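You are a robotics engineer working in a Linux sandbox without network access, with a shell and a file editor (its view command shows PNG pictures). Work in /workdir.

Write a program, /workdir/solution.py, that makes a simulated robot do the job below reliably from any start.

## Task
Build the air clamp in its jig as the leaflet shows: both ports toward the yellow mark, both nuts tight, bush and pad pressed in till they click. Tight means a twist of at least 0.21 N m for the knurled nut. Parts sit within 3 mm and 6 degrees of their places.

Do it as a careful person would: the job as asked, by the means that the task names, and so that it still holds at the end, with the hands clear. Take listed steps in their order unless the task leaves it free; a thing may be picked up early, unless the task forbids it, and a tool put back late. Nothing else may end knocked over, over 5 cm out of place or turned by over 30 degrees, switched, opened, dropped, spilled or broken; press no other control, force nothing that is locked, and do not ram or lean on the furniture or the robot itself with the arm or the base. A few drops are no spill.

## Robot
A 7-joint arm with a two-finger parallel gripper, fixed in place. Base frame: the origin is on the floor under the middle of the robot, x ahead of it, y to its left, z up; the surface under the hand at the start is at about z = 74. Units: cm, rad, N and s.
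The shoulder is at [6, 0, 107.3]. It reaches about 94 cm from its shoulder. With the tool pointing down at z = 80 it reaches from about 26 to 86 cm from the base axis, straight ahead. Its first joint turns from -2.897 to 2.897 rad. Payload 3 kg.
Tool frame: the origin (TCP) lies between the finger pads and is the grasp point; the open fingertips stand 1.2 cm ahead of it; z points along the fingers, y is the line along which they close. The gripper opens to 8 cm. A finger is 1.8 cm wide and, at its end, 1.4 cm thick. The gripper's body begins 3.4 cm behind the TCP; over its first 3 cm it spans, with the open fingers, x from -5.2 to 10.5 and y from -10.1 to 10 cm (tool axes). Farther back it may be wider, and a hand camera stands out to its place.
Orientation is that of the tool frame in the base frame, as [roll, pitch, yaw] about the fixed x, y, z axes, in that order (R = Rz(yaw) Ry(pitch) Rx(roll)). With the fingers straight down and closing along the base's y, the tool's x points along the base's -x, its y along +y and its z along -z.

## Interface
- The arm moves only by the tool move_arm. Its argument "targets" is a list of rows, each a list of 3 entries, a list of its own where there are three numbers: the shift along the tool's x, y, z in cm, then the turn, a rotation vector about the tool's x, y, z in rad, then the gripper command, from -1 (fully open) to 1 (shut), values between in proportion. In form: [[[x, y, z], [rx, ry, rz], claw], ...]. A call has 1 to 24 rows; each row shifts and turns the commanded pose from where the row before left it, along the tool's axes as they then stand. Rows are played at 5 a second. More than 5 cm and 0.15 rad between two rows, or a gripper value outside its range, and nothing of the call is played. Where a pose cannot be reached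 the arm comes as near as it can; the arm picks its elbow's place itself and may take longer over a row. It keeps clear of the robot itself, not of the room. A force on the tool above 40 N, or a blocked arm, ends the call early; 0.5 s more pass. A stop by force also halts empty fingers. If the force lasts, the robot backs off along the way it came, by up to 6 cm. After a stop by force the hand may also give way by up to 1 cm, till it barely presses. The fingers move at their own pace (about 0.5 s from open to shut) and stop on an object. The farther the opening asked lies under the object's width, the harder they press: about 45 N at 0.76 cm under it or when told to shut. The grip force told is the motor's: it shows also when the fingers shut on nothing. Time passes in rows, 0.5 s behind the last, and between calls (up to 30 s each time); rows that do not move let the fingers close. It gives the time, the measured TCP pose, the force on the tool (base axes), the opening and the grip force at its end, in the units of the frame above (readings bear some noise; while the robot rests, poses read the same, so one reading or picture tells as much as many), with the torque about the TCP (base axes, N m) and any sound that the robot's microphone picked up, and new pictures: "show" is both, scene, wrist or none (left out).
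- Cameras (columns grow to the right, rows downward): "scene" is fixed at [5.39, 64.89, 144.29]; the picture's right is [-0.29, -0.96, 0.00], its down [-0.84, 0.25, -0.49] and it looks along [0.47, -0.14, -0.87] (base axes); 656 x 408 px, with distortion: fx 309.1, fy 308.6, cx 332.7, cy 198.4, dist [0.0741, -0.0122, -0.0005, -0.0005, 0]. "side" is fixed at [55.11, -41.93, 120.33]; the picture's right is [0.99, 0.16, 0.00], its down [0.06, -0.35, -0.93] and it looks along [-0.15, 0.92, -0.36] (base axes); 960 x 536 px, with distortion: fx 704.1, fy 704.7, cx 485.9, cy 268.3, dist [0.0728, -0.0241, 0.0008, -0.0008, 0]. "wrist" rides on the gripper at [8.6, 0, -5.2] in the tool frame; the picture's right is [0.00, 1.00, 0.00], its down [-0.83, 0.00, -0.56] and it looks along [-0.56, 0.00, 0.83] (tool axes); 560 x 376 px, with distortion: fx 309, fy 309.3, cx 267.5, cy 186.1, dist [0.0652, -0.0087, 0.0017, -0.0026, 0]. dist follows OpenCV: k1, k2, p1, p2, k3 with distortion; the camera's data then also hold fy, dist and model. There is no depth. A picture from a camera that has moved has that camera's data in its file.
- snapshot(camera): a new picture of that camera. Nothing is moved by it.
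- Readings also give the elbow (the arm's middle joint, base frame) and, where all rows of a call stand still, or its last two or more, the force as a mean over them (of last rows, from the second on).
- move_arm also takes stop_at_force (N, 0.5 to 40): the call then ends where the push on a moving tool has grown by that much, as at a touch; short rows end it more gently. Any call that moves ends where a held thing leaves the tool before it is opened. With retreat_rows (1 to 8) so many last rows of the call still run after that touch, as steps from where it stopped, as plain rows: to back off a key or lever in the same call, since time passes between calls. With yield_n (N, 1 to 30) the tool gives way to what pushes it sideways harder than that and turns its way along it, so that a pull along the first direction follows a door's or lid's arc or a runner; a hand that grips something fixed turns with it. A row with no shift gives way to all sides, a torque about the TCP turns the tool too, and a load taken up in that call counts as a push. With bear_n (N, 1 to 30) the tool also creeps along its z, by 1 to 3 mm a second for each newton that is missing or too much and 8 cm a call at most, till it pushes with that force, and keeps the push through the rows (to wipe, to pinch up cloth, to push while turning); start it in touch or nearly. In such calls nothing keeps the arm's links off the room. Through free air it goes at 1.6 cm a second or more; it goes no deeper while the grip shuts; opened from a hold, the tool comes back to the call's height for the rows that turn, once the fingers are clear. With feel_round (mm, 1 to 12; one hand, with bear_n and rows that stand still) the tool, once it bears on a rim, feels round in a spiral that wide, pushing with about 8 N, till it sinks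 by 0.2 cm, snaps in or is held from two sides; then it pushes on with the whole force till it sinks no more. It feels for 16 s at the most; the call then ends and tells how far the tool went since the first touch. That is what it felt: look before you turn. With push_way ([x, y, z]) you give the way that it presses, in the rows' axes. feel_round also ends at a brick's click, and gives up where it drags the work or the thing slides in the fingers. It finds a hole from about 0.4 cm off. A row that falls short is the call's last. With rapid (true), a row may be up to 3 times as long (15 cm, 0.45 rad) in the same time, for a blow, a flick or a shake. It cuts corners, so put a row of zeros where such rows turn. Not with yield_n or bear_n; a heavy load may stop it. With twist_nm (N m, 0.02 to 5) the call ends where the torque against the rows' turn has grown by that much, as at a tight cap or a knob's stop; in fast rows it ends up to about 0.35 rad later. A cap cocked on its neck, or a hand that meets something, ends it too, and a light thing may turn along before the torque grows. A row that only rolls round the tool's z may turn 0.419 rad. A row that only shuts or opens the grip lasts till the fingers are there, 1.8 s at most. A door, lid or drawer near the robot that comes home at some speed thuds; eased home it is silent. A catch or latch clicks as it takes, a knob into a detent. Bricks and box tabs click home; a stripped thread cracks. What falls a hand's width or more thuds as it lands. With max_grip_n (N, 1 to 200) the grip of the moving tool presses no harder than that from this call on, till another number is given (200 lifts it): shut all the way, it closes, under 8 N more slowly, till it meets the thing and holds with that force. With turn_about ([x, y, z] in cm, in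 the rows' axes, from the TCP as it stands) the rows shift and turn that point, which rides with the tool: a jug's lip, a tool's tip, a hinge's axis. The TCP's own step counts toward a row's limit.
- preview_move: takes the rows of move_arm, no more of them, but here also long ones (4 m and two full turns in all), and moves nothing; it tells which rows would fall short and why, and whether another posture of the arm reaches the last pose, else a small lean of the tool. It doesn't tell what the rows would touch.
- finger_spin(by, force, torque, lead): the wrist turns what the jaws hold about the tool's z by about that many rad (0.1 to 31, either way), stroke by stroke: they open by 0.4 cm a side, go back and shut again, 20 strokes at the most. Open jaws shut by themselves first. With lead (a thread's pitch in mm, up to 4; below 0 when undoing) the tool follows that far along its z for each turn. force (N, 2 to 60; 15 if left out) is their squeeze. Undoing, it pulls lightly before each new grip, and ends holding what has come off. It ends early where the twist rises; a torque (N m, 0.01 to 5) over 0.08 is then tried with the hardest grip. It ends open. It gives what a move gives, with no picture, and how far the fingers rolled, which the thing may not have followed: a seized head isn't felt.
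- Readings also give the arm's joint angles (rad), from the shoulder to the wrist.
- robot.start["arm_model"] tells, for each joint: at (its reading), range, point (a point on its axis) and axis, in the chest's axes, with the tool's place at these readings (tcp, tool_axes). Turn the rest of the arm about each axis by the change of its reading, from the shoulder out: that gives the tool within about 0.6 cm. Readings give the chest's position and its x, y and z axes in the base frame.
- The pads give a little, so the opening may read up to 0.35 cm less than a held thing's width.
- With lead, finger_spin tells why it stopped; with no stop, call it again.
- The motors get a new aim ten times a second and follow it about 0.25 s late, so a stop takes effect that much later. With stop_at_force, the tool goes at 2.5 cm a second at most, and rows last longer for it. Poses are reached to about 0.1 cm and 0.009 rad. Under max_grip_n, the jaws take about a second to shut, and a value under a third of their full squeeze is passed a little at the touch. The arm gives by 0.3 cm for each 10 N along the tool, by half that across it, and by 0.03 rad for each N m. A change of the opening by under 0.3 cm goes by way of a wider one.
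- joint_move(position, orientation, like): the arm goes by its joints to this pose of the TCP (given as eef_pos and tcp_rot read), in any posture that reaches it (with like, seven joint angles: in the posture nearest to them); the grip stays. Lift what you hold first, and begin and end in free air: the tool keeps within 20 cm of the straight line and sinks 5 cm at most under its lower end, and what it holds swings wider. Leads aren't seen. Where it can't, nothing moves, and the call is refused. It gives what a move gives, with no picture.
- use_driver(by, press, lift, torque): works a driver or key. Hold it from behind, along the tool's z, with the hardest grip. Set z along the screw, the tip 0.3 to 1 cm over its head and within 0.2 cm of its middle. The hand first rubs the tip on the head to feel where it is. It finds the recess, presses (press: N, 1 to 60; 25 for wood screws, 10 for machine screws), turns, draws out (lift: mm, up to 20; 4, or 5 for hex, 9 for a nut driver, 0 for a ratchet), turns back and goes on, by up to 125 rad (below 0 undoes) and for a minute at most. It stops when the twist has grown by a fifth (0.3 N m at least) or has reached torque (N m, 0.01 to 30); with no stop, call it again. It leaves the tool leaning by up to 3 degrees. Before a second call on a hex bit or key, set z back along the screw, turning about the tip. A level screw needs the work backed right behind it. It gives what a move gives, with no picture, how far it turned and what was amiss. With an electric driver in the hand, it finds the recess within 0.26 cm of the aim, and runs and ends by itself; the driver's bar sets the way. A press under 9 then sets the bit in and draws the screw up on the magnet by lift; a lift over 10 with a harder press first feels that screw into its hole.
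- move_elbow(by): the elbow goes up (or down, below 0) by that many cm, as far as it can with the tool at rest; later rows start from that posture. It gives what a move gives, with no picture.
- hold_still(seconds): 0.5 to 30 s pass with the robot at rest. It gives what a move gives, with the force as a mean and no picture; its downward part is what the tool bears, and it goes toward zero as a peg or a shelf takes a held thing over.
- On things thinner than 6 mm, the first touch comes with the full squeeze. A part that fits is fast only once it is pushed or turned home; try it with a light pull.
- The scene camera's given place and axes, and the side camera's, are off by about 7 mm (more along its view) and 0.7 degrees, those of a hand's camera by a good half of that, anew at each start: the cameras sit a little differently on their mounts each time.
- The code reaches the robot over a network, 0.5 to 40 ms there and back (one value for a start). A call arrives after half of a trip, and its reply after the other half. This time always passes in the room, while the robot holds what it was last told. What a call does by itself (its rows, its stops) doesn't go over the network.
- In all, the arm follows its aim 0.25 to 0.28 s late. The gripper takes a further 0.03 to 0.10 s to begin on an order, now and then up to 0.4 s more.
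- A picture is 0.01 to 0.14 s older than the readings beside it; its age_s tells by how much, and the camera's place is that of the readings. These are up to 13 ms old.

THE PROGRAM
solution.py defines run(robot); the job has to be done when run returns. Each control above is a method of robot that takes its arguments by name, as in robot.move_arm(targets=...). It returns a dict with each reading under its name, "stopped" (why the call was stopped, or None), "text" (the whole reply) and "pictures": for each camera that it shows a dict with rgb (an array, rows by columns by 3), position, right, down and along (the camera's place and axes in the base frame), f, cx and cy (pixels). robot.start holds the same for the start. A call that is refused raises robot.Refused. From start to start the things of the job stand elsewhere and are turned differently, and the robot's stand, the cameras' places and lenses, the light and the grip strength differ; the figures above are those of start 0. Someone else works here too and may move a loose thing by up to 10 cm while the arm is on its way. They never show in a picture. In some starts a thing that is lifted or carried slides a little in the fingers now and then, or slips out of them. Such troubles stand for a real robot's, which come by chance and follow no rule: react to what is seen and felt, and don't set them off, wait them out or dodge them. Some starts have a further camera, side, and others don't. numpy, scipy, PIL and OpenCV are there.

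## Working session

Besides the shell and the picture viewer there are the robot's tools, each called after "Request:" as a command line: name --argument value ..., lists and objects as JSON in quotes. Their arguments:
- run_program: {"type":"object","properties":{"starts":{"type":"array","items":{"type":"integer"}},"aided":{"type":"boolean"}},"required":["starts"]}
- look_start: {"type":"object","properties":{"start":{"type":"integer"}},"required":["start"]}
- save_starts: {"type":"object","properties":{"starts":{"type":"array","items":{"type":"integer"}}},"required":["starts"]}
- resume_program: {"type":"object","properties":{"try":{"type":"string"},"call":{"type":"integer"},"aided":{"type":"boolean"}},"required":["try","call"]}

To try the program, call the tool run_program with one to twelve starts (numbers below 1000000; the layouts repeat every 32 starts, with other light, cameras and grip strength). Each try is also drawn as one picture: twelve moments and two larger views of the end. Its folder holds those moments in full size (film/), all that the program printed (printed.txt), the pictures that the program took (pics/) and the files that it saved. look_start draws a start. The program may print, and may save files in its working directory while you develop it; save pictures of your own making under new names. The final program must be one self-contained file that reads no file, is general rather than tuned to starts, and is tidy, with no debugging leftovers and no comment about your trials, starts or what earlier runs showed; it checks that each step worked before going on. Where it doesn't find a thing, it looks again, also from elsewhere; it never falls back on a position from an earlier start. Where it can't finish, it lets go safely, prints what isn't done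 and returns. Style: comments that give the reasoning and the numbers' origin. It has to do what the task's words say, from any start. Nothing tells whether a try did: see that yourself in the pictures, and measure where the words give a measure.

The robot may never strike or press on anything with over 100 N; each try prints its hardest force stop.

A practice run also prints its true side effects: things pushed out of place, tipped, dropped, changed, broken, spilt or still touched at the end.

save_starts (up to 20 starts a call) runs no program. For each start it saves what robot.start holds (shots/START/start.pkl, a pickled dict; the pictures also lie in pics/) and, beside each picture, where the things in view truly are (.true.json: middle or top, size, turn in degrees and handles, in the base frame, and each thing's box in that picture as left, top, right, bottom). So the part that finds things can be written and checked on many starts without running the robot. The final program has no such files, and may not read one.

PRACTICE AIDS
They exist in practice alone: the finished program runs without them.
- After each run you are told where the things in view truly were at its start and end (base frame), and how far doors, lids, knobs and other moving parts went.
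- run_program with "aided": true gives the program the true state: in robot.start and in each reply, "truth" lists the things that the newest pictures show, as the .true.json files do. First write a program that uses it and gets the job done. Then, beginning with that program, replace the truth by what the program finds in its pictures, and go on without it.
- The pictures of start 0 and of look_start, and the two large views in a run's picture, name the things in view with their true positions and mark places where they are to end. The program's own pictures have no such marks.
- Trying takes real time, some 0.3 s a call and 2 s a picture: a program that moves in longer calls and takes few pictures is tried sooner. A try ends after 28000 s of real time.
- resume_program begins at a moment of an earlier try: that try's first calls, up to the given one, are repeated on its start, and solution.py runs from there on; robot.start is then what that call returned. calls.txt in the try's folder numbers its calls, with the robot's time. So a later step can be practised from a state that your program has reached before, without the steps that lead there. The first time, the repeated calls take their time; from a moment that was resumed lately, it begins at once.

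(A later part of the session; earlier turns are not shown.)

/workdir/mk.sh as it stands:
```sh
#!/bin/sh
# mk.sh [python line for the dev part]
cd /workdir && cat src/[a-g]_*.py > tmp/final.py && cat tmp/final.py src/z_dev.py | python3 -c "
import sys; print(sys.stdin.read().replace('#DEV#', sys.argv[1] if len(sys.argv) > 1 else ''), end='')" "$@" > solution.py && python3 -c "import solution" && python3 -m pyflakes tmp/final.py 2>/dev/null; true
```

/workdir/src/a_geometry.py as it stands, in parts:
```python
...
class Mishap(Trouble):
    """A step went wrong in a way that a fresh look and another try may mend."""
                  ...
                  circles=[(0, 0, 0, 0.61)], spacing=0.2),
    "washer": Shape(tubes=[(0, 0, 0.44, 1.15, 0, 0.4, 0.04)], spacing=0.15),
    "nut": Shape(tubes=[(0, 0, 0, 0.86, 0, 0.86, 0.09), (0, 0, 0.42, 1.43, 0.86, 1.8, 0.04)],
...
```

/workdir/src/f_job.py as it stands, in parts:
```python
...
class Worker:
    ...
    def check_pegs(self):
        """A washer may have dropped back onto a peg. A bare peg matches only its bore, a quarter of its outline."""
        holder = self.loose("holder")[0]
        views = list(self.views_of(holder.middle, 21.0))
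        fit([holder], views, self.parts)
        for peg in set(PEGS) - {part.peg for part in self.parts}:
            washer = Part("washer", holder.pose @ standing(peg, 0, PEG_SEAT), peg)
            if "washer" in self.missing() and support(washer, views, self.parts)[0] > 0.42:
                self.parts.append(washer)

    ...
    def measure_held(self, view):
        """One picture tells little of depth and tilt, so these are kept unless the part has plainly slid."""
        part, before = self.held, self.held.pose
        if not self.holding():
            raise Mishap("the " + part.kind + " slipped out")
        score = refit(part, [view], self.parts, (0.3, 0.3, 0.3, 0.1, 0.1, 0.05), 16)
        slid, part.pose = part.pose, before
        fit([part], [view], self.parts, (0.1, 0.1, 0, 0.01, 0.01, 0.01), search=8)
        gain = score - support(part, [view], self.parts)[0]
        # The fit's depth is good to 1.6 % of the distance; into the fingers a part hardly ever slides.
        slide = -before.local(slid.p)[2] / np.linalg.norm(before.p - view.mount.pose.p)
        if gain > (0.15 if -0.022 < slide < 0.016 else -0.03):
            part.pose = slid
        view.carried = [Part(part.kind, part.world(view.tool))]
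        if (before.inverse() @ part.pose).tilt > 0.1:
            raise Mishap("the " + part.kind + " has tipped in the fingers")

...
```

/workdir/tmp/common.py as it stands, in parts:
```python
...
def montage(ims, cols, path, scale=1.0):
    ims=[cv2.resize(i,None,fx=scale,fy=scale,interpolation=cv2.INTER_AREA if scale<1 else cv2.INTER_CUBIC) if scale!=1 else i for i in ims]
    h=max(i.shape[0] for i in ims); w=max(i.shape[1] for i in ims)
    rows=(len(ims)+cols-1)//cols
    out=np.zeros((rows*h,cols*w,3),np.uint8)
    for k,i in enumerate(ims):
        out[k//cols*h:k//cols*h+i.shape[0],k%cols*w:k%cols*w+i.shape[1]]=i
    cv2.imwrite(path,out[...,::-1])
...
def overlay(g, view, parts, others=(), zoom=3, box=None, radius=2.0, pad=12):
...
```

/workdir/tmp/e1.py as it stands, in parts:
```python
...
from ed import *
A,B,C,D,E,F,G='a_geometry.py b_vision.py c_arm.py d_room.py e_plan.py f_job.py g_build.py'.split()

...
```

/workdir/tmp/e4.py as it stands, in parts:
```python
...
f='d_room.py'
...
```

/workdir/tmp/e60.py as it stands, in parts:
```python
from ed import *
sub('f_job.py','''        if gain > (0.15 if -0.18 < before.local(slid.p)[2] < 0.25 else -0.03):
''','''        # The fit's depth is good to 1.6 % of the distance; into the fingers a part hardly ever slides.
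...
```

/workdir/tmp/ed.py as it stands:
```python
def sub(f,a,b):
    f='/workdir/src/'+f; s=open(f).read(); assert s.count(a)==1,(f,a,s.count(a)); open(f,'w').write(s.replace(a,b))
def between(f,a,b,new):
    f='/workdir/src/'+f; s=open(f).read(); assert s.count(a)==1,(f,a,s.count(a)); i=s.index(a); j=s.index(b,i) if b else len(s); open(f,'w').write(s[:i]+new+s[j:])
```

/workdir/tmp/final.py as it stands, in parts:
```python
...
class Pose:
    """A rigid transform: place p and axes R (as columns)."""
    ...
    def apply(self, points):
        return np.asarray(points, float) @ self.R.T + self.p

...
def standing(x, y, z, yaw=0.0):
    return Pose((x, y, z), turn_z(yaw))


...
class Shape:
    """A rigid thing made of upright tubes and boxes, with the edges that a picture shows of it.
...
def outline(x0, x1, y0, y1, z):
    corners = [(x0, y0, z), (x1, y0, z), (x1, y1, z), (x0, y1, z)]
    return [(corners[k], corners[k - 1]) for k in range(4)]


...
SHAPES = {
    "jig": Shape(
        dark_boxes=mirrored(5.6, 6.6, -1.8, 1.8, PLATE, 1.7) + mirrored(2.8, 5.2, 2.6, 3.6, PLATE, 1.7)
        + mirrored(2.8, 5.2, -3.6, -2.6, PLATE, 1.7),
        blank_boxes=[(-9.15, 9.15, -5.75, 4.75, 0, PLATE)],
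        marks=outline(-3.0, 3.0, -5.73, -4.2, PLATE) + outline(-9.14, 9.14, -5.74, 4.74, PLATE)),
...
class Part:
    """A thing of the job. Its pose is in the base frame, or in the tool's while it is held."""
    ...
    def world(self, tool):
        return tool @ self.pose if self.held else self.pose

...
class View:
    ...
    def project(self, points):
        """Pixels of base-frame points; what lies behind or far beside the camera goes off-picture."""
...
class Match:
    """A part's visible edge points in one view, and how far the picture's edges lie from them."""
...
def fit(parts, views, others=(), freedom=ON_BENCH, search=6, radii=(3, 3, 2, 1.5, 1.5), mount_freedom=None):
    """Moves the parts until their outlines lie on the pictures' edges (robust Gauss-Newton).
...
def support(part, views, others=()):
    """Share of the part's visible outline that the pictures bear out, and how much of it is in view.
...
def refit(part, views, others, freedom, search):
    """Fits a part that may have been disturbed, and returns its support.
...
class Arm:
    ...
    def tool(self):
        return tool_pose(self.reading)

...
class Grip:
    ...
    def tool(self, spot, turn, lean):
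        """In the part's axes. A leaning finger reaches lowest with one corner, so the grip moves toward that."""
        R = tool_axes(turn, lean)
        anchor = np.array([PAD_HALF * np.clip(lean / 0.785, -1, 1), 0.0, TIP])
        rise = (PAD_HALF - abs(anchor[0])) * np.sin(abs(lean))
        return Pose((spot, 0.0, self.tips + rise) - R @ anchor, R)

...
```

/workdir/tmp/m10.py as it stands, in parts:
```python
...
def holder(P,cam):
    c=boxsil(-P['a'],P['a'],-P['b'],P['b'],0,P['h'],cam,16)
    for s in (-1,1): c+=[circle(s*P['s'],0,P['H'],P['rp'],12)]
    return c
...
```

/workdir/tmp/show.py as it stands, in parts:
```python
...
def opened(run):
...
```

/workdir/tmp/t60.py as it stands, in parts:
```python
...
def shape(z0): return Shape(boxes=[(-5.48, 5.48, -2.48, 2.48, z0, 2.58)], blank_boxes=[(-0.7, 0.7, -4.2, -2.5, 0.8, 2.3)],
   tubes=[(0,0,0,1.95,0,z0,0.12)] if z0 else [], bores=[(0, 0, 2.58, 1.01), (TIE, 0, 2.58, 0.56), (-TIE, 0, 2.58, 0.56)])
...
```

```bash
cd /workdir/tmp; cat > t77.py <<'E'
"""held washers: constrained against free fit"""
from show import *
import os
ims=[]
for run in sorted(glob.glob('/workdir/runs/0[34][09]_start1*')):
    D,get=opened(os.path.basename(run)); last=-9
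    for n,e in enumerate(D['views']):
        h=[x for x in e['parts'] if x[1]]
        if not h or h[0][0]!='washer' or not any(x[1] for x in e['fits']): continue
        first=n>last+1; last=n
        if not first: continue
        k,_,p,R=h[0]; part=Part(k,Pose(p,R)); part.held=True; before=part.pose
        view,fits,others=get(n); others=[o for o in others if not o.held]
        s0=support(part,[view],others)[0]
        score = refit(part, [view], others, (0.3, 0.3, 0.3, 0.1, 0.1, 0.05), 16)
        slid=part.pose
        ax=slid.R[:,2]-before.R[:,2]
        print(os.path.basename(run),n,'op %.2f'%e['reading']['opening'],'before',before.p,'%.2f'%s0,'move',slid.p-before.p,'axis',ax,'sup %.2f'%score)
        if np.linalg.norm(ax)>0.07 and len(ims)<12:
            c=view.project(part.world(view.tool).apply(part.shape.middle)); r=48; view.image=view.image**0.6
            ims.append(overlay(g,view,[part],others,zoom=4.2,box=tuple(np.r_[c-r,c+r].astype(int))))
            part.pose=before; fit([part], [view], others, (0.1, 0.1, 0, 0.01, 0.01, 0.01), search=8)
            ims.append(overlay(g,view,[part],others,zoom=4.2,box=tuple(np.r_[c-r,c+r].astype(int))))
montage(ims,4,'o.png')
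E
python3 t77.py
```

```text
039_start116 78 op 2.12 before [0.05 0.02 1.01] 0.81 move [-0.02  0.01 -0.01] axis [-0.02 -0.    0.  ] sup 0.85
039_start116 84 op 2.09 before [0.07 0.02 0.99] 0.75 move [ 0.    0.01 -0.03] axis [-0.01  0.05  0.  ] sup 0.97
039_start117 19 op 2.08 before [-0.45  0.    1.25] 0.82 move [0.01 0.04 0.02] axis [ 0.01 -0.01  0.  ] sup 0.87
039_start117 23 op 2.19 before [-0.53  0.07  1.23] 0.57 move [-0.09 -0.07 -0.01] axis [0.02 0.04 0.01] sup 0.90
039_start117 78 op 2.16 before [ 0.01 -0.01  1.33] 0.79 move [-0.05  0.03 -0.  ] axis [-0.01 -0.    0.  ] sup 0.90
039_start117 84 op 2.20 before [0.   0.02 1.33] 0.65 move [-0.1   0.02  0.01] axis [0.01 0.01 0.  ] sup 0.91
039_start118 89 op 2.06 before [-0.   -0.02  1.08] 0.23 move [-0.04  0.03 -0.13] axis [-0.02  0.07  0.  ] sup 0.97
039_start118 95 op 2.05 before [-0.07  0.02  1.04] 0.65 move [-0.01 -0.02 -0.05] axis [-0.03 -0.03  0.  ] sup 0.95
039_start119 68 op 2.20 before [ 0.01 -0.02  1.11] 0.28 move [-0.02  0.04 -0.11] axis [-0.01 -0.07  0.  ] sup 0.93
039_start119 76 op 2.17 before [0.   0.01 1.06] 0.81 move [-0.03  0.04 -0.  ] axis [-0.01 -0.03  0.  ] sup 0.90
039_start120 70 op 2.04 before [0.05 0.02 1.1 ] 0.77 move [-0.04  0.02 -0.  ] axis [-0.01 -0.03  0.  ] sup 0.94
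039_start120 76 op 2.18 before [0.05 0.04 1.09] 0.41 move [-0.   -0.04 -0.14] axis [ 0.   -0.04  0.  ] sup 0.76
039_start121 78 op 2.18 before [ 0.06 -0.06  1.08] 0.28 move [-0.06  0.11 -0.07] axis [-0.01 -0.09  0.  ] sup 0.83
039_start121 84 op 2.06 before [0.07 0.03 1.04] 1.00 move [ 0.01  0.02 -0.01] axis [-0.02  0.    0.  ] sup 0.92
039_start122 66 op 2.04 before [ 0.09 -0.    1.21] 0.48 move [-0.04  0.04 -0.04] axis [-0.02 -0.05  0.  ] sup 0.98
039_start122 72 op 2.06 before [ 0.04 -0.02  1.01] 0.92 move [-0.02  0.07  0.  ] axis [-0.   -0.02  0.  ] sup 0.95
039_start123 69 op 2.09 before [-0.06 -0.    1.05] 0.79 move [-0.06  0.03  0.03] axis [-0.02 -0.01  0.  ] sup 0.83
039_start123 75 op 2.18 before [ 0.03 -0.04  1.03] 0.31 move [-0.08  0.08 -0.04] axis [-0.02 -0.08  0.  ] sup 0.97
040_start124 66 op 2.17 before [-0.06  0.07  1.06] 0.25 move [-0.08 -0.07 -0.08] axis [-0.01  0.08  0.  ] sup 0.96
040_start124 72 op 2.06 before [ 0.16 -0.    1.19] 0.51 move [-0.04  0.03 -0.06] axis [-0.02 -0.05  0.  ] sup 0.97
040_start125 115 op 2.16 before [-0.03 -0.04  1.08] 0.93 move [-0.04  0.05  0.02] axis [-0.01 -0.04  0.  ] sup 0.96
040_start125 121 op 2.17 before [ 0.02 -0.04  0.99] 0.85 move [-0.06  0.04  0.02] axis [-0.   -0.06  0.  ] sup 0.91
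040_start126 73 op 2.14 before [0.04 0.06 1.02] 0.19 move [-0.06 -0.05 -0.1 ] axis [-0.02  0.09  0.  ] sup 0.92
040_start126 79 op 2.09 before [-0.04 -0.03  1.09] 0.43 move [-0.07  0.05 -0.03] axis [-0.04 -0.02  0.  ] sup 0.97
040_start127 78 op 2.21 before [-0.05  0.02  1.02] 0.73 move [-0.05 -0.01 -0.  ] axis [-0.01  0.06  0.  ] sup 0.91
040_start127 84 op 2.19 before [-0.08 -0.03  1.03] 0.46 move [ 0.02  0.03 -0.13] axis [-0.01 -0.07  0.  ] sup 0.93
040_start128 71 op 2.08 before [0.03 0.01 1.1 ] 0.52 move [-0.05  0.03 -0.03] axis [-0.03 -0.06  0.  ] sup 0.97
040_start128 77 op 2.21 before [-0.05  0.04  1.12] 0.50 move [-0.05 -0.01 -0.03] axis [-0.01  0.05  0.  ] sup 0.80
040_start129 66 op 2.19 before [0.04 0.02 1.09] 0.54 move [-0.09  0.03 -0.  ] axis [ 0.01 -0.03  0.  ] sup 0.93
040_start129 72 op 2.17 before [-0.05  0.06  1.08] 0.45 move [-0.12 -0.03 -0.02] axis [-0.01 -0.04  0.  ] sup 0.88
040_start130 123 op 2.16 before [-0.05 -0.01  1.03] 0.62 move [-0.04  0.01 -0.04] axis [-0.01 -0.04  0.  ] sup 0.99
040_start130 129 op 2.19 before [-0.02  0.06  1.08] 0.41 move [-0.05 -0.06 -0.12] axis [0.03 0.08 0.  ] sup 0.83
040_start131 66 op 2.01 before [-0.    0.04  0.99] 0.16 move [-0.1  -0.05 -0.09] axis [-0.04  0.09  0.  ] sup 0.90
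040_start131 72 op 2.14 before [-0.03  0.05  1.1 ] 0.30 move [-0.06 -0.06 -0.08] axis [-0.02  0.1   0.01] sup 0.95
040_start131 82 op 2.17 before [0.06 0.01 1.22] 0.78 move [-0.05 -0.    0.  ] axis [-0.03 -0.    0.  ] sup 0.90
040_start132 71 op 2.03 before [0.04 0.02 1.  ] 0.84 move [ 0.01 -0.01 -0.02] axis [-0.01  0.05  0.  ] sup 0.92
040_start132 77 op 2.06 before [-0.01 -0.08  1.03] 0.22 move [-0.    0.07 -0.17] axis [ 0.01 -0.09  0.  ] sup 0.92
040_start133 74 op 2.19 before [-0.02  0.03  0.99] 0.69 move [-0.06 -0.   -0.01] axis [-0.01 -0.06  0.  ] sup 0.93
040_start133 80 op 2.06 before [ 0.04 -0.03  1.04] 0.32 move [-0.04  0.06 -0.14] axis [ 0.01 -0.07  0.  ] sup 0.82
040_start134 75 op 2.06 before [-0.04 -0.07  1.07] 0.54 move [-0.05  0.12  0.03] axis [-0.01 -0.06  0.  ] sup 0.73
040_start134 81 op 2.05 before [0.09 0.01 1.07] 0.91 move [-0.08  0.01  0.06] axis [-0.03 -0.    0.  ] sup 0.80
040_start135 17 op 2.13 before [0.06 0.04 0.98] 0.58 move [-0.11 -0.06  0.  ] axis [0.   0.06 0.  ] sup 0.89
040_start135 76 op 2.04 before [0.07 0.01 1.24] 0.88 move [-0.01 -0.02 -0.01] axis [-0.02 -0.    0.  ] sup 0.92
040_start135 82 op 2.08 before [0.03 0.03 1.07] 0.19 move [-0.06 -0.03 -0.12] axis [-0.04  0.05  0.  ] sup 0.94
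```

View /workdir/tmp/o.png

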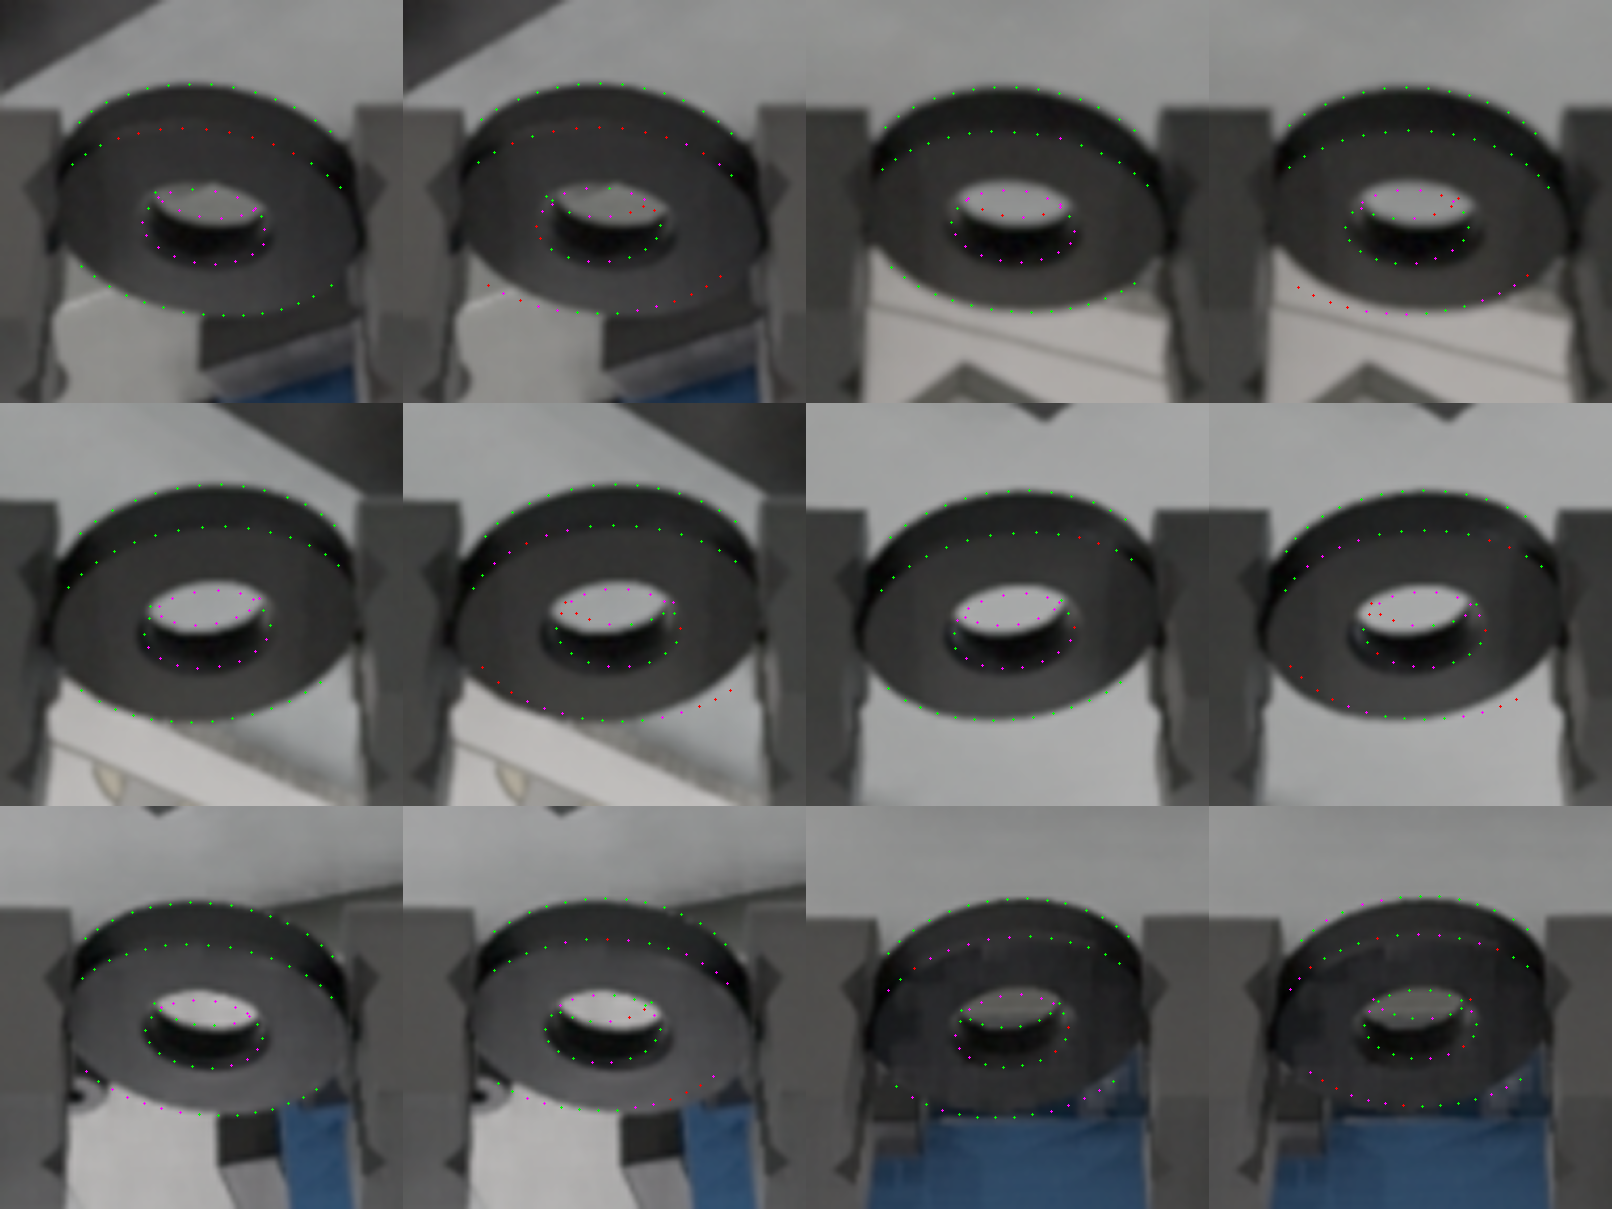

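```bash
cd /workdir/tmp; cat > t78.py <<'E'
from show import *
import os
C=[]
for run in sorted(glob.glob('/workdir/runs/0[34][09]_start1*')):
    D,get=opened(os.path.basename(run)); last=-9
    for n,e in enumerate(D['views']):
        h=[x for x in e['parts'] if x[1]]
        if not h or h[0][0]!='washer' or not any(x[1] for x in e['fits']): continue
        first=n>last+1; last=n
        if first:
            view,fits,others=get(n); C.append((h[0],view))
for bore,r,t,c in [(0.44,1.15,0.4,0.04),(0.47,1.15,0.4,0.04),(0.48,1.15,0.4,0.04),(0.49,1.15,0.4,0.04),(0.5,1.15,0.4,0.04),(0.48,1.15,0.4,0.02),(0.48,1.15,0.4,0.06),(0.48,1.15,0.38,0.04),(0.48,1.15,0.42,0.04)]:
    SHAPES['washer']=Shape(tubes=[(0,0,bore,r,0,t,c)],spacing=0.15); S=[]
    for (k,_,p,R),view in C:
        part=Part(k,Pose(p,R)); part.held=True; before=part.pose
        score=refit(part,[view],[],(0.3,0.3,0.3,0.1,0.1,0.05),16); slid=part.pose
        m=Match(part,view,[],2.0); e=np.sqrt((np.clip(m.offset[m.found],-2,2)**2).mean())
        part.pose=before; fit([part],[view],[],(0.1,0.1,0,0.01,0.01,0.01),search=8)
        gain=score-support(part,[view],[])[0]
        S.append((score,e,slid.p[2]-before.p[2],gain,gain>0.15,np.linalg.norm(slid.p[:2]-part.pose.p[:2])*(gain<=0.15)))
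    S=np.array(S); print(bore,r,t,c,S.mean(0).round(3).tolist(),'min sup %.2f'%S[:,0].min(),'max lateral left %.2f'%S[:,5].max())
E
python3 t78.py
```

```text
0.44 1.15 0.4 0.04 [0.906, 0.927, -0.039, 0.085, 0.25, 0.037] min sup 0.73 max lateral left 0.16
0.47 1.15 0.4 0.04 [0.931, 0.692, -0.033, 0.069, 0.25, 0.029] min sup 0.75 max lateral left 0.14
0.48 1.15 0.4 0.04 [0.927, 0.591, -0.028, 0.062, 0.159, 0.04] min sup 0.76 max lateral left 0.14
0.49 1.15 0.4 0.04 [0.926, 0.509, -0.031, 0.058, 0.182, 0.04] min sup 0.76 max lateral left 0.15
0.5 1.15 0.4 0.04 [0.921, 0.453, -0.036, 0.062, 0.159, 0.053] min sup 0.76 max lateral left 0.19
0.48 1.15 0.4 0.02 [0.916, 0.735, -0.024, 0.077, 0.159, 0.037] min sup 0.72 max lateral left 0.14
0.48 1.15 0.4 0.06 [0.92, 0.614, -0.07, 0.073, 0.205, 0.069] min sup 0.72 max lateral left 0.20
0.48 1.15 0.38 0.04 [0.93, 0.705, -0.043, 0.082, 0.25, 0.041] min sup 0.78 max lateral left 0.18
0.48 1.15 0.42 0.04 [0.918, 0.598, -0.013, 0.055, 0.159, 0.029] min sup 0.76 max lateral left 0.11
```

```bash
cd /workdir; awk '/> attempt barrel/,/> attempt piston/' runs/040_start130/log.txt | grep -v "#\|hand \[" | cut -c1-150 | tail -n +66 | head -70; cd tmp; python3 show.py 040_start130 250 32f 41f 51f 59f 67f 69f
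```

```text
   elbow [21.96, 27.45, 115.3] -> [7.35, 3.1, 140.02] [0.944, 1.094, 0.396, 0.461, -0.349, 1.618, -2.18] -> [1.023, -0.155, 0.028, 2.196, 0.005, 1.101
      fit v68/1 barrel (-35.20 8.99 76.34 | yaw -14.0 tilt 55.6 -13.9) d[-0. -0.  0.] sup 0.88/1.00 
      fit v69/2 barrel (-35.20 8.99 76.34 | yaw -14.1 tilt 55.6 -13.9) d[0. 0. 0.] sup 0.63/0.76 
< pick held (-35.25 8.89 79.37 | yaw 166.4 tilt 55.7 -13.3) 
> set_down 
> lower 73.61 4.00 
< lower held (-20.35 -13.57 73.93 | yaw -74.9 tilt -0.2 0.3) True
> let_go 0.50 
> examine barrel 
< examine ('barrel', '(-20.24 -13.59 73.99 | yaw 105.0 tilt 0.0 0.0)', 'tilt 0.00 az 0.00') v74
> make_room barrel 0.25 
< make_room  
> pick barrel 
      fit v75/1 barrel (-20.30 -13.66 73.99 | yaw 105.0 tilt 0.0 0.0) d[-0.09 -0.    0.  ] sup 0.01/1.00 
!! pick the barrel is not where it was
> recover 
> empty_hand 
> search 
      find [] -> []
      find ['barrel'] -> [('barrel', '(-12.44 -9.75 73.99 | yaw 45.9 tilt 0.0 0.0)')]
> examine barrel 
< examine ('barrel', '(-12.44 -9.76 73.99 | yaw 45.3 tilt 0.0 0.0)', 'tilt 0.00 az 0.00') v81
> make_room barrel 0.25 
< make_room  
> pick barrel 
      fit v82/1 barrel (-12.49 -9.73 73.99 | yaw 45.1 tilt 0.0 0.0) d[-0.01  0.06  0.  ] sup 0.88/1.00 
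      fit v83/2 barrel (-12.49 -9.72 73.99 | yaw 44.8 tilt 0.0 0.0) d[0.01 0.01 0.  ] sup 0.85/0.83 
< pick held (-12.62 -9.75 76.90 | yaw 44.8 tilt -0.2 0.3) 
> line_up 81.40 rear block 
      fit v85/1 rear block (-0.02 0.02 75.00 | yaw 0.1 tilt 0.0 0.0) d[-0.    0.04  0.  ] sup 0.78/0.56 
< line_up held (0.05 0.05 81.39 | yaw 39.9 tilt -0.0 -0.1) 
> line_up 78.70 rear block 
      fit v86/2 rear block (-0.01 -0.00 75.00 | yaw -0.0 tilt 0.0 0.0) d[-0.01 -0.02  0.  ] sup 0.83/0.47 
< line_up held (0.02 -0.03 78.63 | yaw 39.4 tilt 0.0 -0.0) 
> lower 76.60 6.00 
< lower held (-0.03 0.09 77.01 | yaw 39.4 tilt -0.0 0.0) True
> let_go 0.30 
> confirm barrel 
      fit v87/1 barrel (0.00 0.07 76.98 | yaw -0.0 tilt 0.0 0.0) d[ 0.06  0.04 -0.02] sup 0.91/0.88 
> attempt piston @234
```

View /workdir/tmp/o.png

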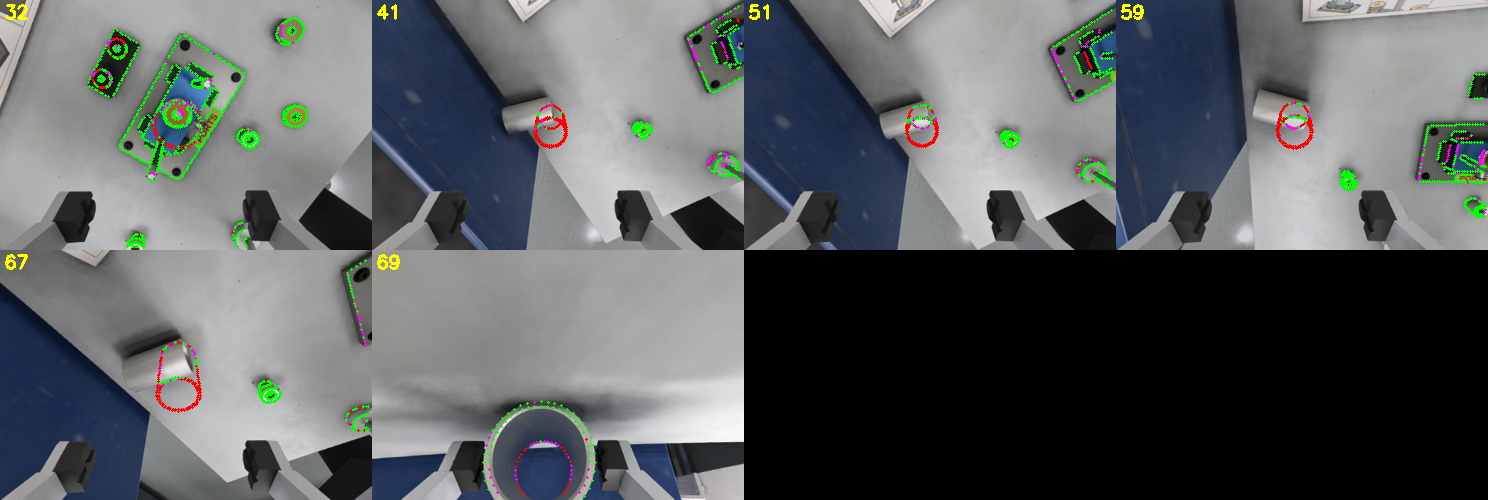

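```bash
cd /workdir/tmp; cat > t79.py <<'E'
from show import *
import os
SHAPES['washer']=Shape(tubes=[(0,0,float(sys.argv[1]),1.15,0,0.4,0.04)],spacing=0.15)
A=[];B=[]
for run in sorted(glob.glob('/workdir/runs/0[34][09]_start1*')):
    D,get=opened(os.path.basename(run)); last=-9; seqs=[]
    for n,e in enumerate(D['views']):
        h=[x for x in e['parts'] if x[1]]
        if not h or h[0][0]!='washer' or not any(x[1] for x in e['fits']): continue
        if n>last+1: seqs.append((h[0],[]))
        last=n; seqs[-1][1].append(n)
    for (k,_,p,R),ns in seqs:
        if len(ns)<3: continue
        res=[]
        for margin in (-0.03,0.05,0.15):
            part=Part(k,Pose(p,R)); part.held=True; out=[]
            for n in ns[:3]:
                view,fits,others=get(n); others=[o for o in others if not o.held and np.linalg.norm(o.pose.p-view.tool.p)<16]
                before=part.pose
                score=refit(part,[view],others,(0.3,0.3,0.3,0.1,0.1,0.05),16); slid=part.pose
                part.pose=before; fit([part],[view],others,(0.1,0.1,0,0.01,0.01,0.01),search=8)
                if score-support(part,[view],others)[0]>margin: part.pose=slid
                out.append(np.r_[part.pose.p,support(part,[view],others)[0]])
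            res.append(np.array(out))
        A.append([[np.linalg.norm(r[2,:2]-r[0,:2]),np.linalg.norm(r[2,:2]-res[0][:,:2].mean(0)),r[2,3]] for r in res])
        if A[-1][0][0]>0.07 or A[-1][2][1]>0.07 or len(ns)>3: print(os.path.basename(run),ns,'free',res[0][:,:3].round(2).tolist(),'mid',res[1][2],'now',res[2][2])
A=np.array(A); print(A.mean(0).round(3).tolist(),A.max(0).round(3).tolist())
E
python3 t79.py 0.49
```

```text
039_start118 [89, 90, 91] free [[-0.06, 0.01, 0.96], [-0.05, 0.01, 0.95], [-0.05, 0.01, 0.95]] mid [-0.07  0.01  0.97  0.95] now [-0.25  0.04  1.08  0.97]
039_start118 [95, 96, 97] free [[-0.09, 0.0, 0.99], [-0.1, 0.01, 1.0], [-0.01, 0.02, 1.11]] mid [-0.08  0.02  1.16  0.97] now [ 0.04 -0.02  1.04  0.85]
039_start119 [68, 69, 70, 71, 72] free [[-0.03, 0.03, 1.02], [-0.1, 0.04, 1.07], [-0.14, 0.04, 1.1]] mid [-0.03  0.03  1.02  0.96] now [-0.03  0.03  1.02  0.96]
039_start119 [76, 77, 78] free [[-0.02, 0.04, 1.05], [-0.09, 0.02, 1.1], [-0.1, 0.03, 1.1]] mid [-0.05  0.02  1.06  0.93] now [-0.05  0.02  1.06  0.93]
039_start122 [66, 67, 68] free [[0.03, 0.02, 1.18], [0.05, 0.03, 1.15], [0.04, 0.02, 1.17]] mid [-0.04  0.    1.23  0.98] now [-0.04  0.    1.23  0.98]
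039_start123 [69, 70, 71] free [[-0.13, 0.03, 1.09], [-0.17, 0.03, 1.12], [-0.22, 0.03, 1.16]] mid [-0.09  0.03  1.05  0.93] now [-0.09  0.03  1.05  0.93]
040_start124 [72, 73, 74] free [[0.14, 0.02, 1.12], [0.12, 0.03, 1.13], [0.11, 0.03, 1.14]] mid [0.04 0.03 1.19 0.98] now [0.02 0.03 1.21 0.93]
040_start126 [73, 74, 75] free [[-0.06, 0.01, 0.96], [-0.05, 0.01, 0.95], [-0.05, 0.01, 0.95]] mid [-0.06  0.01  0.96  0.94] now [-0.19  0.    1.02  0.84]
040_start128 [71, 72, 73] free [[-0.04, 0.05, 1.08], [-0.09, 0.05, 1.12], [-0.12, 0.05, 1.13]] mid [-0.1   0.05  1.13  0.9 ] now [-0.08  0.02  1.1   0.87]
040_start128 [77, 78, 79, 80] free [[-0.14, 0.03, 1.12], [-0.15, 0.02, 1.14], [-0.17, 0.03, 1.16]] mid [-0.12  0.05  1.12  0.93] now [-0.12  0.05  1.12  0.93]
040_start129 [66, 67, 68] free [[-0.01, 0.03, 1.03], [-0.07, 0.03, 1.08], [-0.12, 0.03, 1.12]] mid [-0.09 -0.    1.09  0.86] now [-0.09 -0.    1.09  0.86]
040_start129 [72, 73, 74, 75, 76] free [[-0.19, 0.02, 1.08], [-0.23, 0.03, 1.11], [-0.23, 0.03, 1.11]] mid [-0.19  0.02  1.08  0.87] now [-0.19  0.02  1.08  0.87]
040_start130 [129, 130, 131] free [[-0.09, -0.01, 1.02], [-0.1, -0.01, 1.03], [-0.07, -0.01, 1.0]] mid [-0.09 -0.01  1.02  0.96] now [-0.15 -0.01  1.06  0.96]
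040_start131 [66, 67, 68] free [[-0.11, -0.01, 0.89], [-0.15, -0.01, 0.92], [-0.19, -0.0, 0.95]] mid [-0.11 -0.01  0.89  0.88] now [-0.11 -0.01  0.89  0.88]
040_start131 [82, 83, 84] free [[-0.04, -0.0, 1.25], [-0.12, 0.01, 1.31], [-0.12, 0.01, 1.31]] mid [0.   0.01 1.22 0.86] now [0.   0.01 1.22 0.86]
040_start133 [74, 75, 76] free [[-0.1, 0.03, 0.98], [-0.17, 0.03, 1.04], [-0.21, 0.03, 1.07]] mid [-0.1   0.02  0.99  0.82] now [-0.1   0.02  0.99  0.82]
040_start133 [80, 81, 82] free [[-0.04, 0.04, 0.97], [-0.1, 0.04, 1.01], [-0.11, 0.04, 1.02]] mid [-0.04  0.04  0.97  0.78] now [-0.15  0.01  1.04  0.74]
040_start134 [75, 76, 77] free [[-0.11, 0.03, 1.12], [-0.14, 0.03, 1.15], [-0.19, 0.03, 1.18]] mid [-0.05  0.03  1.08  0.82] now [-0.05  0.03  1.08  0.82]
040_start134 [81, 82, 83] free [[-0.0, 0.02, 1.13], [-0.07, 0.02, 1.18], [-0.1, 0.02, 1.21]] mid [0.08 0.02 1.07 0.81] now [0.08 0.02 1.07 0.81]
040_start135 [76, 77, 78] free [[-0.0, -0.01, 1.28], [-0.04, -0.01, 1.31], [-0.04, -0.01, 1.31]] mid [ 0.05 -0.    1.24  0.84] now [ 0.05 -0.    1.24  0.84]
040_start135 [82, 83, 84, 85] free [[-0.04, -0.01, 0.96], [-0.09, -0.02, 1.0], [-0.12, -0.01, 1.02]] mid [-0.21 -0.01  1.07  0.93] now [-0.21 -0.01  1.07  0.93]
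[[0.05, 0.022, 0.918], [0.015, 0.042, 0.915], [0.021, 0.058, 0.902]] [[0.112, 0.059, 0.986], [0.093, 0.134, 0.986], [0.205, 0.197, 0.986]]
```

```bash
cd /workdir/tmp; cat > e61.py <<'E'
from ed import *
sub('a_geometry.py','(0, 0, 0.44, 1.15, 0, 0.4, 0.04)','(0, 0, 0.48, 1.15, 0, 0.4, 0.04)')
sub('f_job.py','''        fit([part], [view], self.parts, (0.1, 0.1, 0, 0.01, 0.01, 0.01), search=8)
''','''        cock = 0.1 * (part.kind == "washer")         # the closing pads tilt and lift it by that much, harmlessly
        fit([part], [view], self.parts, (0.1, 0.1, cock, 0.01 + cock, 0.01 + cock, 0.01), search=8)
''')
sub('f_job.py','''.tilt > 0.1:
            raise Mishap("the " + part.kind + " has tipped''','''.tilt > 0.1 + cock / 2:
            raise Mishap("the " + part.kind + " has tipped''')
E
python3 e61.py; sed -i 's/(0.1,0.1,0,0.01,0.01,0.01)/(0.1,0.1,0.1,0.11,0.11,0.01)/' t79.py; python3 t79.py 0.48 | cut -c1-200; grep -n "check_pegs" -A6 ../runs/0[23]*/log.txt | grep -i "fit\|check" | head; cat w5.py | head -30
```

```text
039_start116 [78, 79, 80] free [[0.05, 0.02, 0.99], [-0.01, 0.02, 1.04], [-0.03, 0.02, 1.06]] mid [0.04 0.02 1.01 0.93] now [0.04 0.02 1.01 0.93]
039_start118 [95, 96, 97] free [[-0.09, 0.0, 0.99], [-0.11, 0.02, 1.01], [-0.01, 0.01, 1.11]] mid [0.   0.01 1.1  0.97] now [0.   0.01 1.1  0.97]
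039_start119 [68, 69, 70, 71, 72] free [[-0.03, 0.03, 1.01], [-0.08, 0.04, 1.06], [-0.12, 0.04, 1.08]] mid [-0.03  0.05  1.03  0.97] now [-0.03  0.05  1.03  0.97]
039_start120 [70, 71, 72] free [[-0.02, 0.03, 1.12], [-0.04, 0.03, 1.14], [-0.06, 0.03, 1.15]] mid [0.03 0.04 1.08 0.93] now [0.03 0.04 1.08 0.93]
039_start122 [72, 73, 74] free [[-0.0, 0.02, 1.02], [-0.09, 0.02, 1.09], [-0.1, 0.02, 1.1]] mid [0.01 0.02 1.01 0.78] now [0.01 0.02 1.01 0.78]
039_start123 [69, 70, 71] free [[-0.13, 0.03, 1.09], [-0.17, 0.04, 1.12], [-0.2, 0.03, 1.14]] mid [-0.06  0.03  1.05  0.91] now [-0.06  0.03  1.05  0.91]
040_start125 [115, 116, 117] free [[-0.09, 0.01, 1.1], [-0.13, 0.01, 1.14], [-0.17, 0.01, 1.17]] mid [-0.05  0.01  1.08  0.96] now [-0.05  0.01  1.08  0.96]
040_start126 [79, 80, 81] free [[-0.13, 0.02, 1.08], [-0.16, 0.02, 1.1], [-0.18, 0.03, 1.11]] mid [-0.08  0.02  1.04  0.9 ] now [-0.08  0.02  1.04  0.9 ]
040_start128 [71, 72, 73] free [[-0.03, 0.04, 1.07], [-0.07, 0.05, 1.1], [-0.09, 0.05, 1.12]] mid [0.01 0.05 1.04 0.88] now [0.01 0.05 1.04 0.88]
040_start128 [77, 78, 79, 80] free [[-0.12, 0.04, 1.11], [-0.13, 0.03, 1.13], [-0.14, 0.03, 1.14]] mid [-0.07  0.03  1.09  0.96] now [-0.07  0.03  1.09  0.96]
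040_start129 [66, 67, 68] free [[-0.0, 0.03, 1.03], [-0.07, 0.03, 1.08], [-0.13, 0.03, 1.13]] mid [-0.    0.03  1.03  0.89] now [-0.    0.03  1.03  0.89]
040_start129 [72, 73, 74, 75, 76] free [[-0.2, 0.02, 1.09], [-0.24, 0.03, 1.12], [-0.26, 0.03, 1.13]] mid [-0.1   0.03  1.01  0.87] now [-0.1   0.03  1.01  0.87]
040_start130 [123, 124, 125] free [[-0.1, 0.01, 1.0], [-0.14, 0.01, 1.03], [-0.17, 0.0, 1.06]] mid [-0.08  0.01  0.99  0.96] now [-0.08  0.01  0.99  0.96]
040_start131 [82, 83, 84] free [[-0.02, -0.0, 1.24], [-0.07, 0.01, 1.28], [-0.09, 0.01, 1.29]] mid [0.05 0.   1.19 0.85] now [0.05 0.   1.19 0.85]
040_start133 [74, 75, 76] free [[-0.11, 0.03, 0.99], [-0.18, 0.03, 1.05], [-0.23, 0.03, 1.09]] mid [-0.06  0.03  0.96  0.88] now [-0.06  0.03  0.96  0.88]
040_start133 [80, 81, 82] free [[-0.05, 0.03, 0.98], [-0.11, 0.04, 1.03], [-0.13, 0.04, 1.04]] mid [-0.03  0.05  0.96  0.76] now [-0.03  0.05  0.96  0.76]
040_start134 [81, 82, 83] free [[0.01, 0.03, 1.12], [-0.04, 0.02, 1.16], [-0.09, 0.02, 1.2]] mid [-0.    0.02  1.13  0.79] now [0.09 0.02 1.06 0.79]
040_start135 [76, 77, 78] free [[-0.01, -0.01, 1.28], [-0.06, -0.01, 1.33], [-0.08, -0.01, 1.34]] mid [ 0.03 -0.    1.26  0.85] now [ 0.03 -0.    1.26  0.85]
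040_start135 [82, 83, 84, 85] free [[-0.06, -0.01, 0.97], [-0.11, -0.01, 1.02], [-0.15, -0.01, 1.05]] mid [-0.04 -0.01  0.97  0.94] now [-0.04 -0.01  0.97  0.94]
[[0.058, 0.026, 0.923], [0.014, 0.057, 0.917], [0.014, 0.06, 0.917]] [[0.13, 0.066, 1.0], [0.088, 0.132, 1.0], [0.088, 0.133, 1.0]]
../runs/024_start44/log.txt:51:> check_pegs 
../runs/024_start44/log.txt:142:> check_pegs 
../runs/024_start44/log.txt:206:> check_pegs 
../runs/024_start48/log.txt:47:> check_pegs 
../runs/024_start48/log.txt:97:> check_pegs 
../runs/024_start49/log.txt:47:> check_pegs 
../runs/024_start49/log.txt:115:> check_pegs 
../runs/024_start52/log.txt:47:> check_pegs 
../runs/024_start58/log.txt:46:> check_pegs 
../runs/028_start44/log.txt:52:> check_pegs 
from w2 import *
from x2 import views_of
runs={}
for f in sorted(glob.glob('/workdir/runs/0*_start*/log.pkl')):
    r=f.split('/')[-2]
    if int(r[:3])>=14: runs[int(r.split('start')[1])%32]=r
for k in sorted(runs)[int(sys.argv[1])::2]:
    run=runs[k]; D=pickle.load(open(f'/workdir/runs/{run}/log.pkl','rb'))
    t=time.time(); j=state(g,run,D['states'][0][0])
    if int(run[:3])<22: j.room=Room(views_of(run,j),j.jig,j.parts)
    print(k,run,plan_all(j),round(time.time()-t),flush=True)
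```

```bash
cd /workdir/tmp; cat > t80.py <<'E'
"""check_pegs on the recorded views"""
from show import *
import os,re
for run in sorted(glob.glob('/workdir/runs/0[234]*')):
    if not os.path.exists(run+'/log.pkl') or not os.path.exists(run+'/log.txt'): continue
    T=open(run+'/log.txt').read()
    ns=[int(m) for m in re.findall(r'> check_pegs.*?fit v(\d+)/3 holder',T,re.S)]
    if not ns: continue
    D,get=opened(os.path.basename(run))
    for n in ns:
        views=[get(k)[0] for k in (n-2,n-1,n)]; _,fits,others=get(n); holder=[f for f in fits if f.kind=='holder'][0]
        others=[o for o in others if o.kind!='washer']; out=[]
        for bore in (0.44,0.48):
            SHAPES['washer']=Shape(tubes=[(0,0,bore,1.15,0,0.4,0.04)],spacing=0.15)
            out.append([round(float(support(Part('washer',holder.pose@standing(peg,0,1.8)),views,others)[0]),2) for peg in (-2.2,2.2)])
        print(os.path.basename(run),n,out)
E
python3 t80.py; (python3 t73.py 0 > a.txt 2>&1 & python3 t73.py 1 > b.txt 2>&1; wait); sort a.txt b.txt | grep "washer\|^039"
```

```text
024_start49 21 [[0.6, 0.65], [0.6, 0.65]]
024_start49 34 [[0.17, 0.14], [0.17, 0.14]]
024_start52 21 [[0.19, 0.62], [0.19, 0.62]]
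024_start58 21 [[0.22, 0.8], [0.22, 0.8]]
028_start44 21 [[0.1, 0.6], [0.1, 0.6]]
028_start44 37 [[0.12, 0.11], [0.12, 0.11]]
028_start48 21 [[0.21, 0.63], [0.21, 0.63]]
028_start48 37 [[0.21, 0.19], [0.21, 0.19]]
028_start58 21 [[0.2, 0.78], [0.2, 0.78]]
028_start58 37 [[0.19, 0.21], [0.19, 0.21]]
024_start41 [17, 18, 19] washer old 0.00 new tilt 0.00 floor 74.01 off 0.0 sup 0.89/1.00
024_start41 [31, 32, 33] washer old 0.00 new tilt 0.00 floor 74.01 off 0.1 sup 0.85/1.00
024_start49 [35, 36, 37] washer old 0.00 new tilt 0.00 floor 74.01 off 0.0 sup 0.74/1.00
024_start52 [22, 23, 24] washer old None new tilt 0.60 floor 73.93 off 0.7 sup 0.73/0.98
024_start52 [25, 26, 27] washer old 0.00 new None
024_start58 [22, 23, 24] washer old 0.00 new tilt 0.67 floor 74.00 off 0.9 sup 0.87/0.99
028_start44 [22, 23, 24] washer old 0.00 new tilt 0.00 floor 73.99 off 0.1 sup 0.85/1.00
028_start44 [38, 39, 40] washer old 0.00 new tilt 0.00 floor 73.99 off 0.1 sup 0.86/1.00
028_start48 [22, 23, 24] washer old 0.00 new tilt 0.00 floor 74.01 off 0.1 sup 0.85/1.00
028_start48 [38, 39, 40] washer old 0.00 new tilt 0.00 floor 74.01 off 0.0 sup 0.84/1.00
028_start58 [22, 23, 24] washer old 0.00 new tilt 0.00 floor 74.00 off 0.0 sup 0.88/1.00
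028_start58 [38, 39, 40] washer old 0.00 new tilt 0.00 floor 74.00 off 0.0 sup 0.91/1.00
039_start116 [33, 34, 35] barrel old 0.00 new tilt 0.00 floor 74.00 off 0.0 sup 0.79/1.00
039_start118 [105, 106, 107] nut old 0.00 new tilt 0.00 floor 74.00 off 0.0 sup 0.84/1.00
039_start118 [25, 26, 27] ring old 0.00 new tilt 0.00 floor 74.00 off 0.0 sup 0.95/1.00
039_start118 [45, 46, 47] piston old 0.00 new tilt 0.00 floor 74.00 off 0.6 sup 0.84/1.00
039_start119 [85, 86, 87] nut old 0.00 new tilt 0.00 floor 74.02 off 0.1 sup 0.84/1.00
039_start121 [53, 54, 55] ring old 0.00 new tilt 0.00 floor 73.99 off 0.0 sup 0.91/1.00
```

```bash
cd /workdir/tmp; cat > e62.py <<'E'
from ed import *
sub('f_job.py','''A bare peg matches only its bore, a quarter of its outline."""''','''Black on black, only 0.6 of its outline shows there."""''')
E
python3 e62.py; cd ..; sed -n 118,150p runs/040_start134/log.txt | cut -c1-250; ./mk.sh; awk 'length>118' tmp/final.py
```

```text
      fit v28/2 ring (18.00 3.71 73.98 | yaw 78.1 tilt 0.0 0.0) d[-0.  0.  0.] sup 0.89/1.00 
   #60 t163 move_arm 3  -> 18.02 3.39 75.60  F[-1.  0. -0.]  op 3.99  aim[-0.02  0.02  0.05]
   #61 t164 move_arm 3  -> 18.02 3.39 75.59  F[-0.  0. -0.]  op 2.85  aim[-0.02  0.02  0.06]
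   #62 t166 move_arm 7 {'show': 'wrist'} -> 17.98 3.42 78.60  F[-0. -0. -1.]  op 2.85  aim[ 0.02 -0.01  0.05]
      fit v29/1 ring (17.94 3.71 76.92 | yaw 78.1 tilt -0.6 2.6) d[-0.07 -0.02  0.03] sup 0.89/0.81 hand [-1.07  0.    1.33]
      fit v29/1 ring (17.95 3.75 76.99 | yaw 78.1 tilt 0.0 0.0) d[ 0.   -0.01  0.  ] sup 0.89/0.80 hand [-0.99  0.01  1.3 ]
< pick held (17.95 3.75 76.99 | yaw 78.1 tilt 0.0 0.0) 
> line_up 81.19 rear block 
   #63 t168 move_arm 7  -> 18.04 3.42 92.65  F[ 1. -0. -0.]  op 2.85  aim[-0.04 -0.02  0.14]
   #64 t170 move_arm 7  -> 0.02 -0.51 92.85  F[-0. -0. -0.]  op 2.85  aim[-0.08  0.17 -0.06]
   #65 t171 move_arm 10 {'show': 'wrist'} -> -0.04 -0.35 90.56  F[ 0.  0. -0.]  op 2.85 out of reach, approached as far as the arm can: row 2 (row 2: joint 6 at its end (1 is at the shoulder); short by 0.5 cm and 0.0 rad) aim[-0.02  0.01 -7.77]
   #66 t174 move_arm 8  -> -0.17 -0.28 108.79  F[-0. -0.  0.]  op 2.85  aim[ 0.13 -0.07  0.19]
   elbow [8.26, 8.1, 138.91] -> [8.19, 2.37, 139.64] [2.555, 0.101, -1.595, 2.386, 0.677, -0.096, -3.629] -> [0.824, -0.155, 0.023, 2.199, 0.009, 1.096, -0.012]
   #67 t180 joint_move 0  -> 0.51 -10.87 108.95  F[-0. -0. -0.] h1.64 Mz0.02 op 2.85  aim[-0.55 10.51  0.03]
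   #68 t181 move_arm 2  -> 0.51 -10.87 108.94  F[ 0. -1.  1.]  op 2.85  aim[0.   0.   0.01]
   #69 t186 move_arm 24  -> 0.11 -2.21 96.57  F[ 0. -0.  0.]  op 2.85  aim[-0.07  0.08 -0.05]
   #70 t188 move_arm 7  -> 0.12 -0.26 94.03  F[ 0. -0. -1.]  op 2.85  aim[-0.18 -0.09 -0.05]
   #71 t191 move_arm 10 {'show': 'wrist'} -> 0.09 -0.37 82.83  F[ 0. -0. -0.]  op 2.85  aim[-0.15  0.03 -0.04]
      fit v30/1 ring (0.13 -0.06 81.17 | yaw 70.2 tilt -1.5 2.9) d[-0.05  0.02  0.02] sup 0.92/0.84 hand [-1.04  0.03  1.33]
      fit v30/1 ring (0.12 -0.03 81.22 | yaw 70.2 tilt -0.2 0.2) d[0.01 0.   0.01] sup 0.85/0.82 hand [-0.98  0.02  1.31]
      fit v30/1 rear block (-0.00 0.02 74.99 | yaw -0.1 tilt 0.0 0.0) d[ 0.05 -0.    0.  ] sup 0.86/0.49 
< line_up held (0.12 -0.03 81.22 | yaw 70.2 tilt -0.2 0.2) 
> line_up 78.49 rear block 
   #72 t194 move_arm 12 {'stop_at_force': 6.0, 'show': 'wrist'} -> 0.06 -0.32 80.14  F[ 0. -0.  0.]  op 2.85  aim[-0.08 -0.   -0.05]
      fit v31/1 ring (0.11 0.01 78.52 | yaw 70.3 tilt -1.4 0.5) d[-0.01  0.02  0.  ] sup 0.89/0.82 hand [-0.99  0.04  1.32]
      fit v31/1 ring (0.09 0.02 78.53 | yaw 70.2 tilt -0.2 0.2) d[0.   0.01 0.  ] sup 0.87/0.82 hand [-0.98  0.03  1.32]
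      fit v31/2 rear block (0.00 0.02 74.99 | yaw -0.1 tilt 0.0 0.0) d[ 0. -0.  0.] sup 0.86/0.51 
   #73 t195 move_arm 3  -> 0.07 -0.36 80.14  F[ 0. -0.  0.]  op 2.85  aim[-0.16  0.03 -0.05]
   #74 t196 move_arm 3  -> 0.04 -0.26 80.12  F[-1. -0. -0.]  op 2.85  aim[-0.2  -0.04 -0.03]
   #75 t197 move_arm 3  -> -0.02 -0.39 80.01  F[0. 1. 0.]  op 2.85  aim[-0.19  0.04  0.08]
   #76 t199 move_arm 3  -> -0.02 -0.39 80.01  F[ 0.  0. -1.]  op 2.85  aim[-0.2   0.09  0.08]
   #77 t200 move_arm 3  -> -0.06 -0.29 80.11  F[-0. -1.  1.]  op 2.85  aim[-0.17  0.04 -0.02]
< line_up held (-0.03 0.05 78.50 | yaw 70.2 tilt -0.2 0.2) 
```

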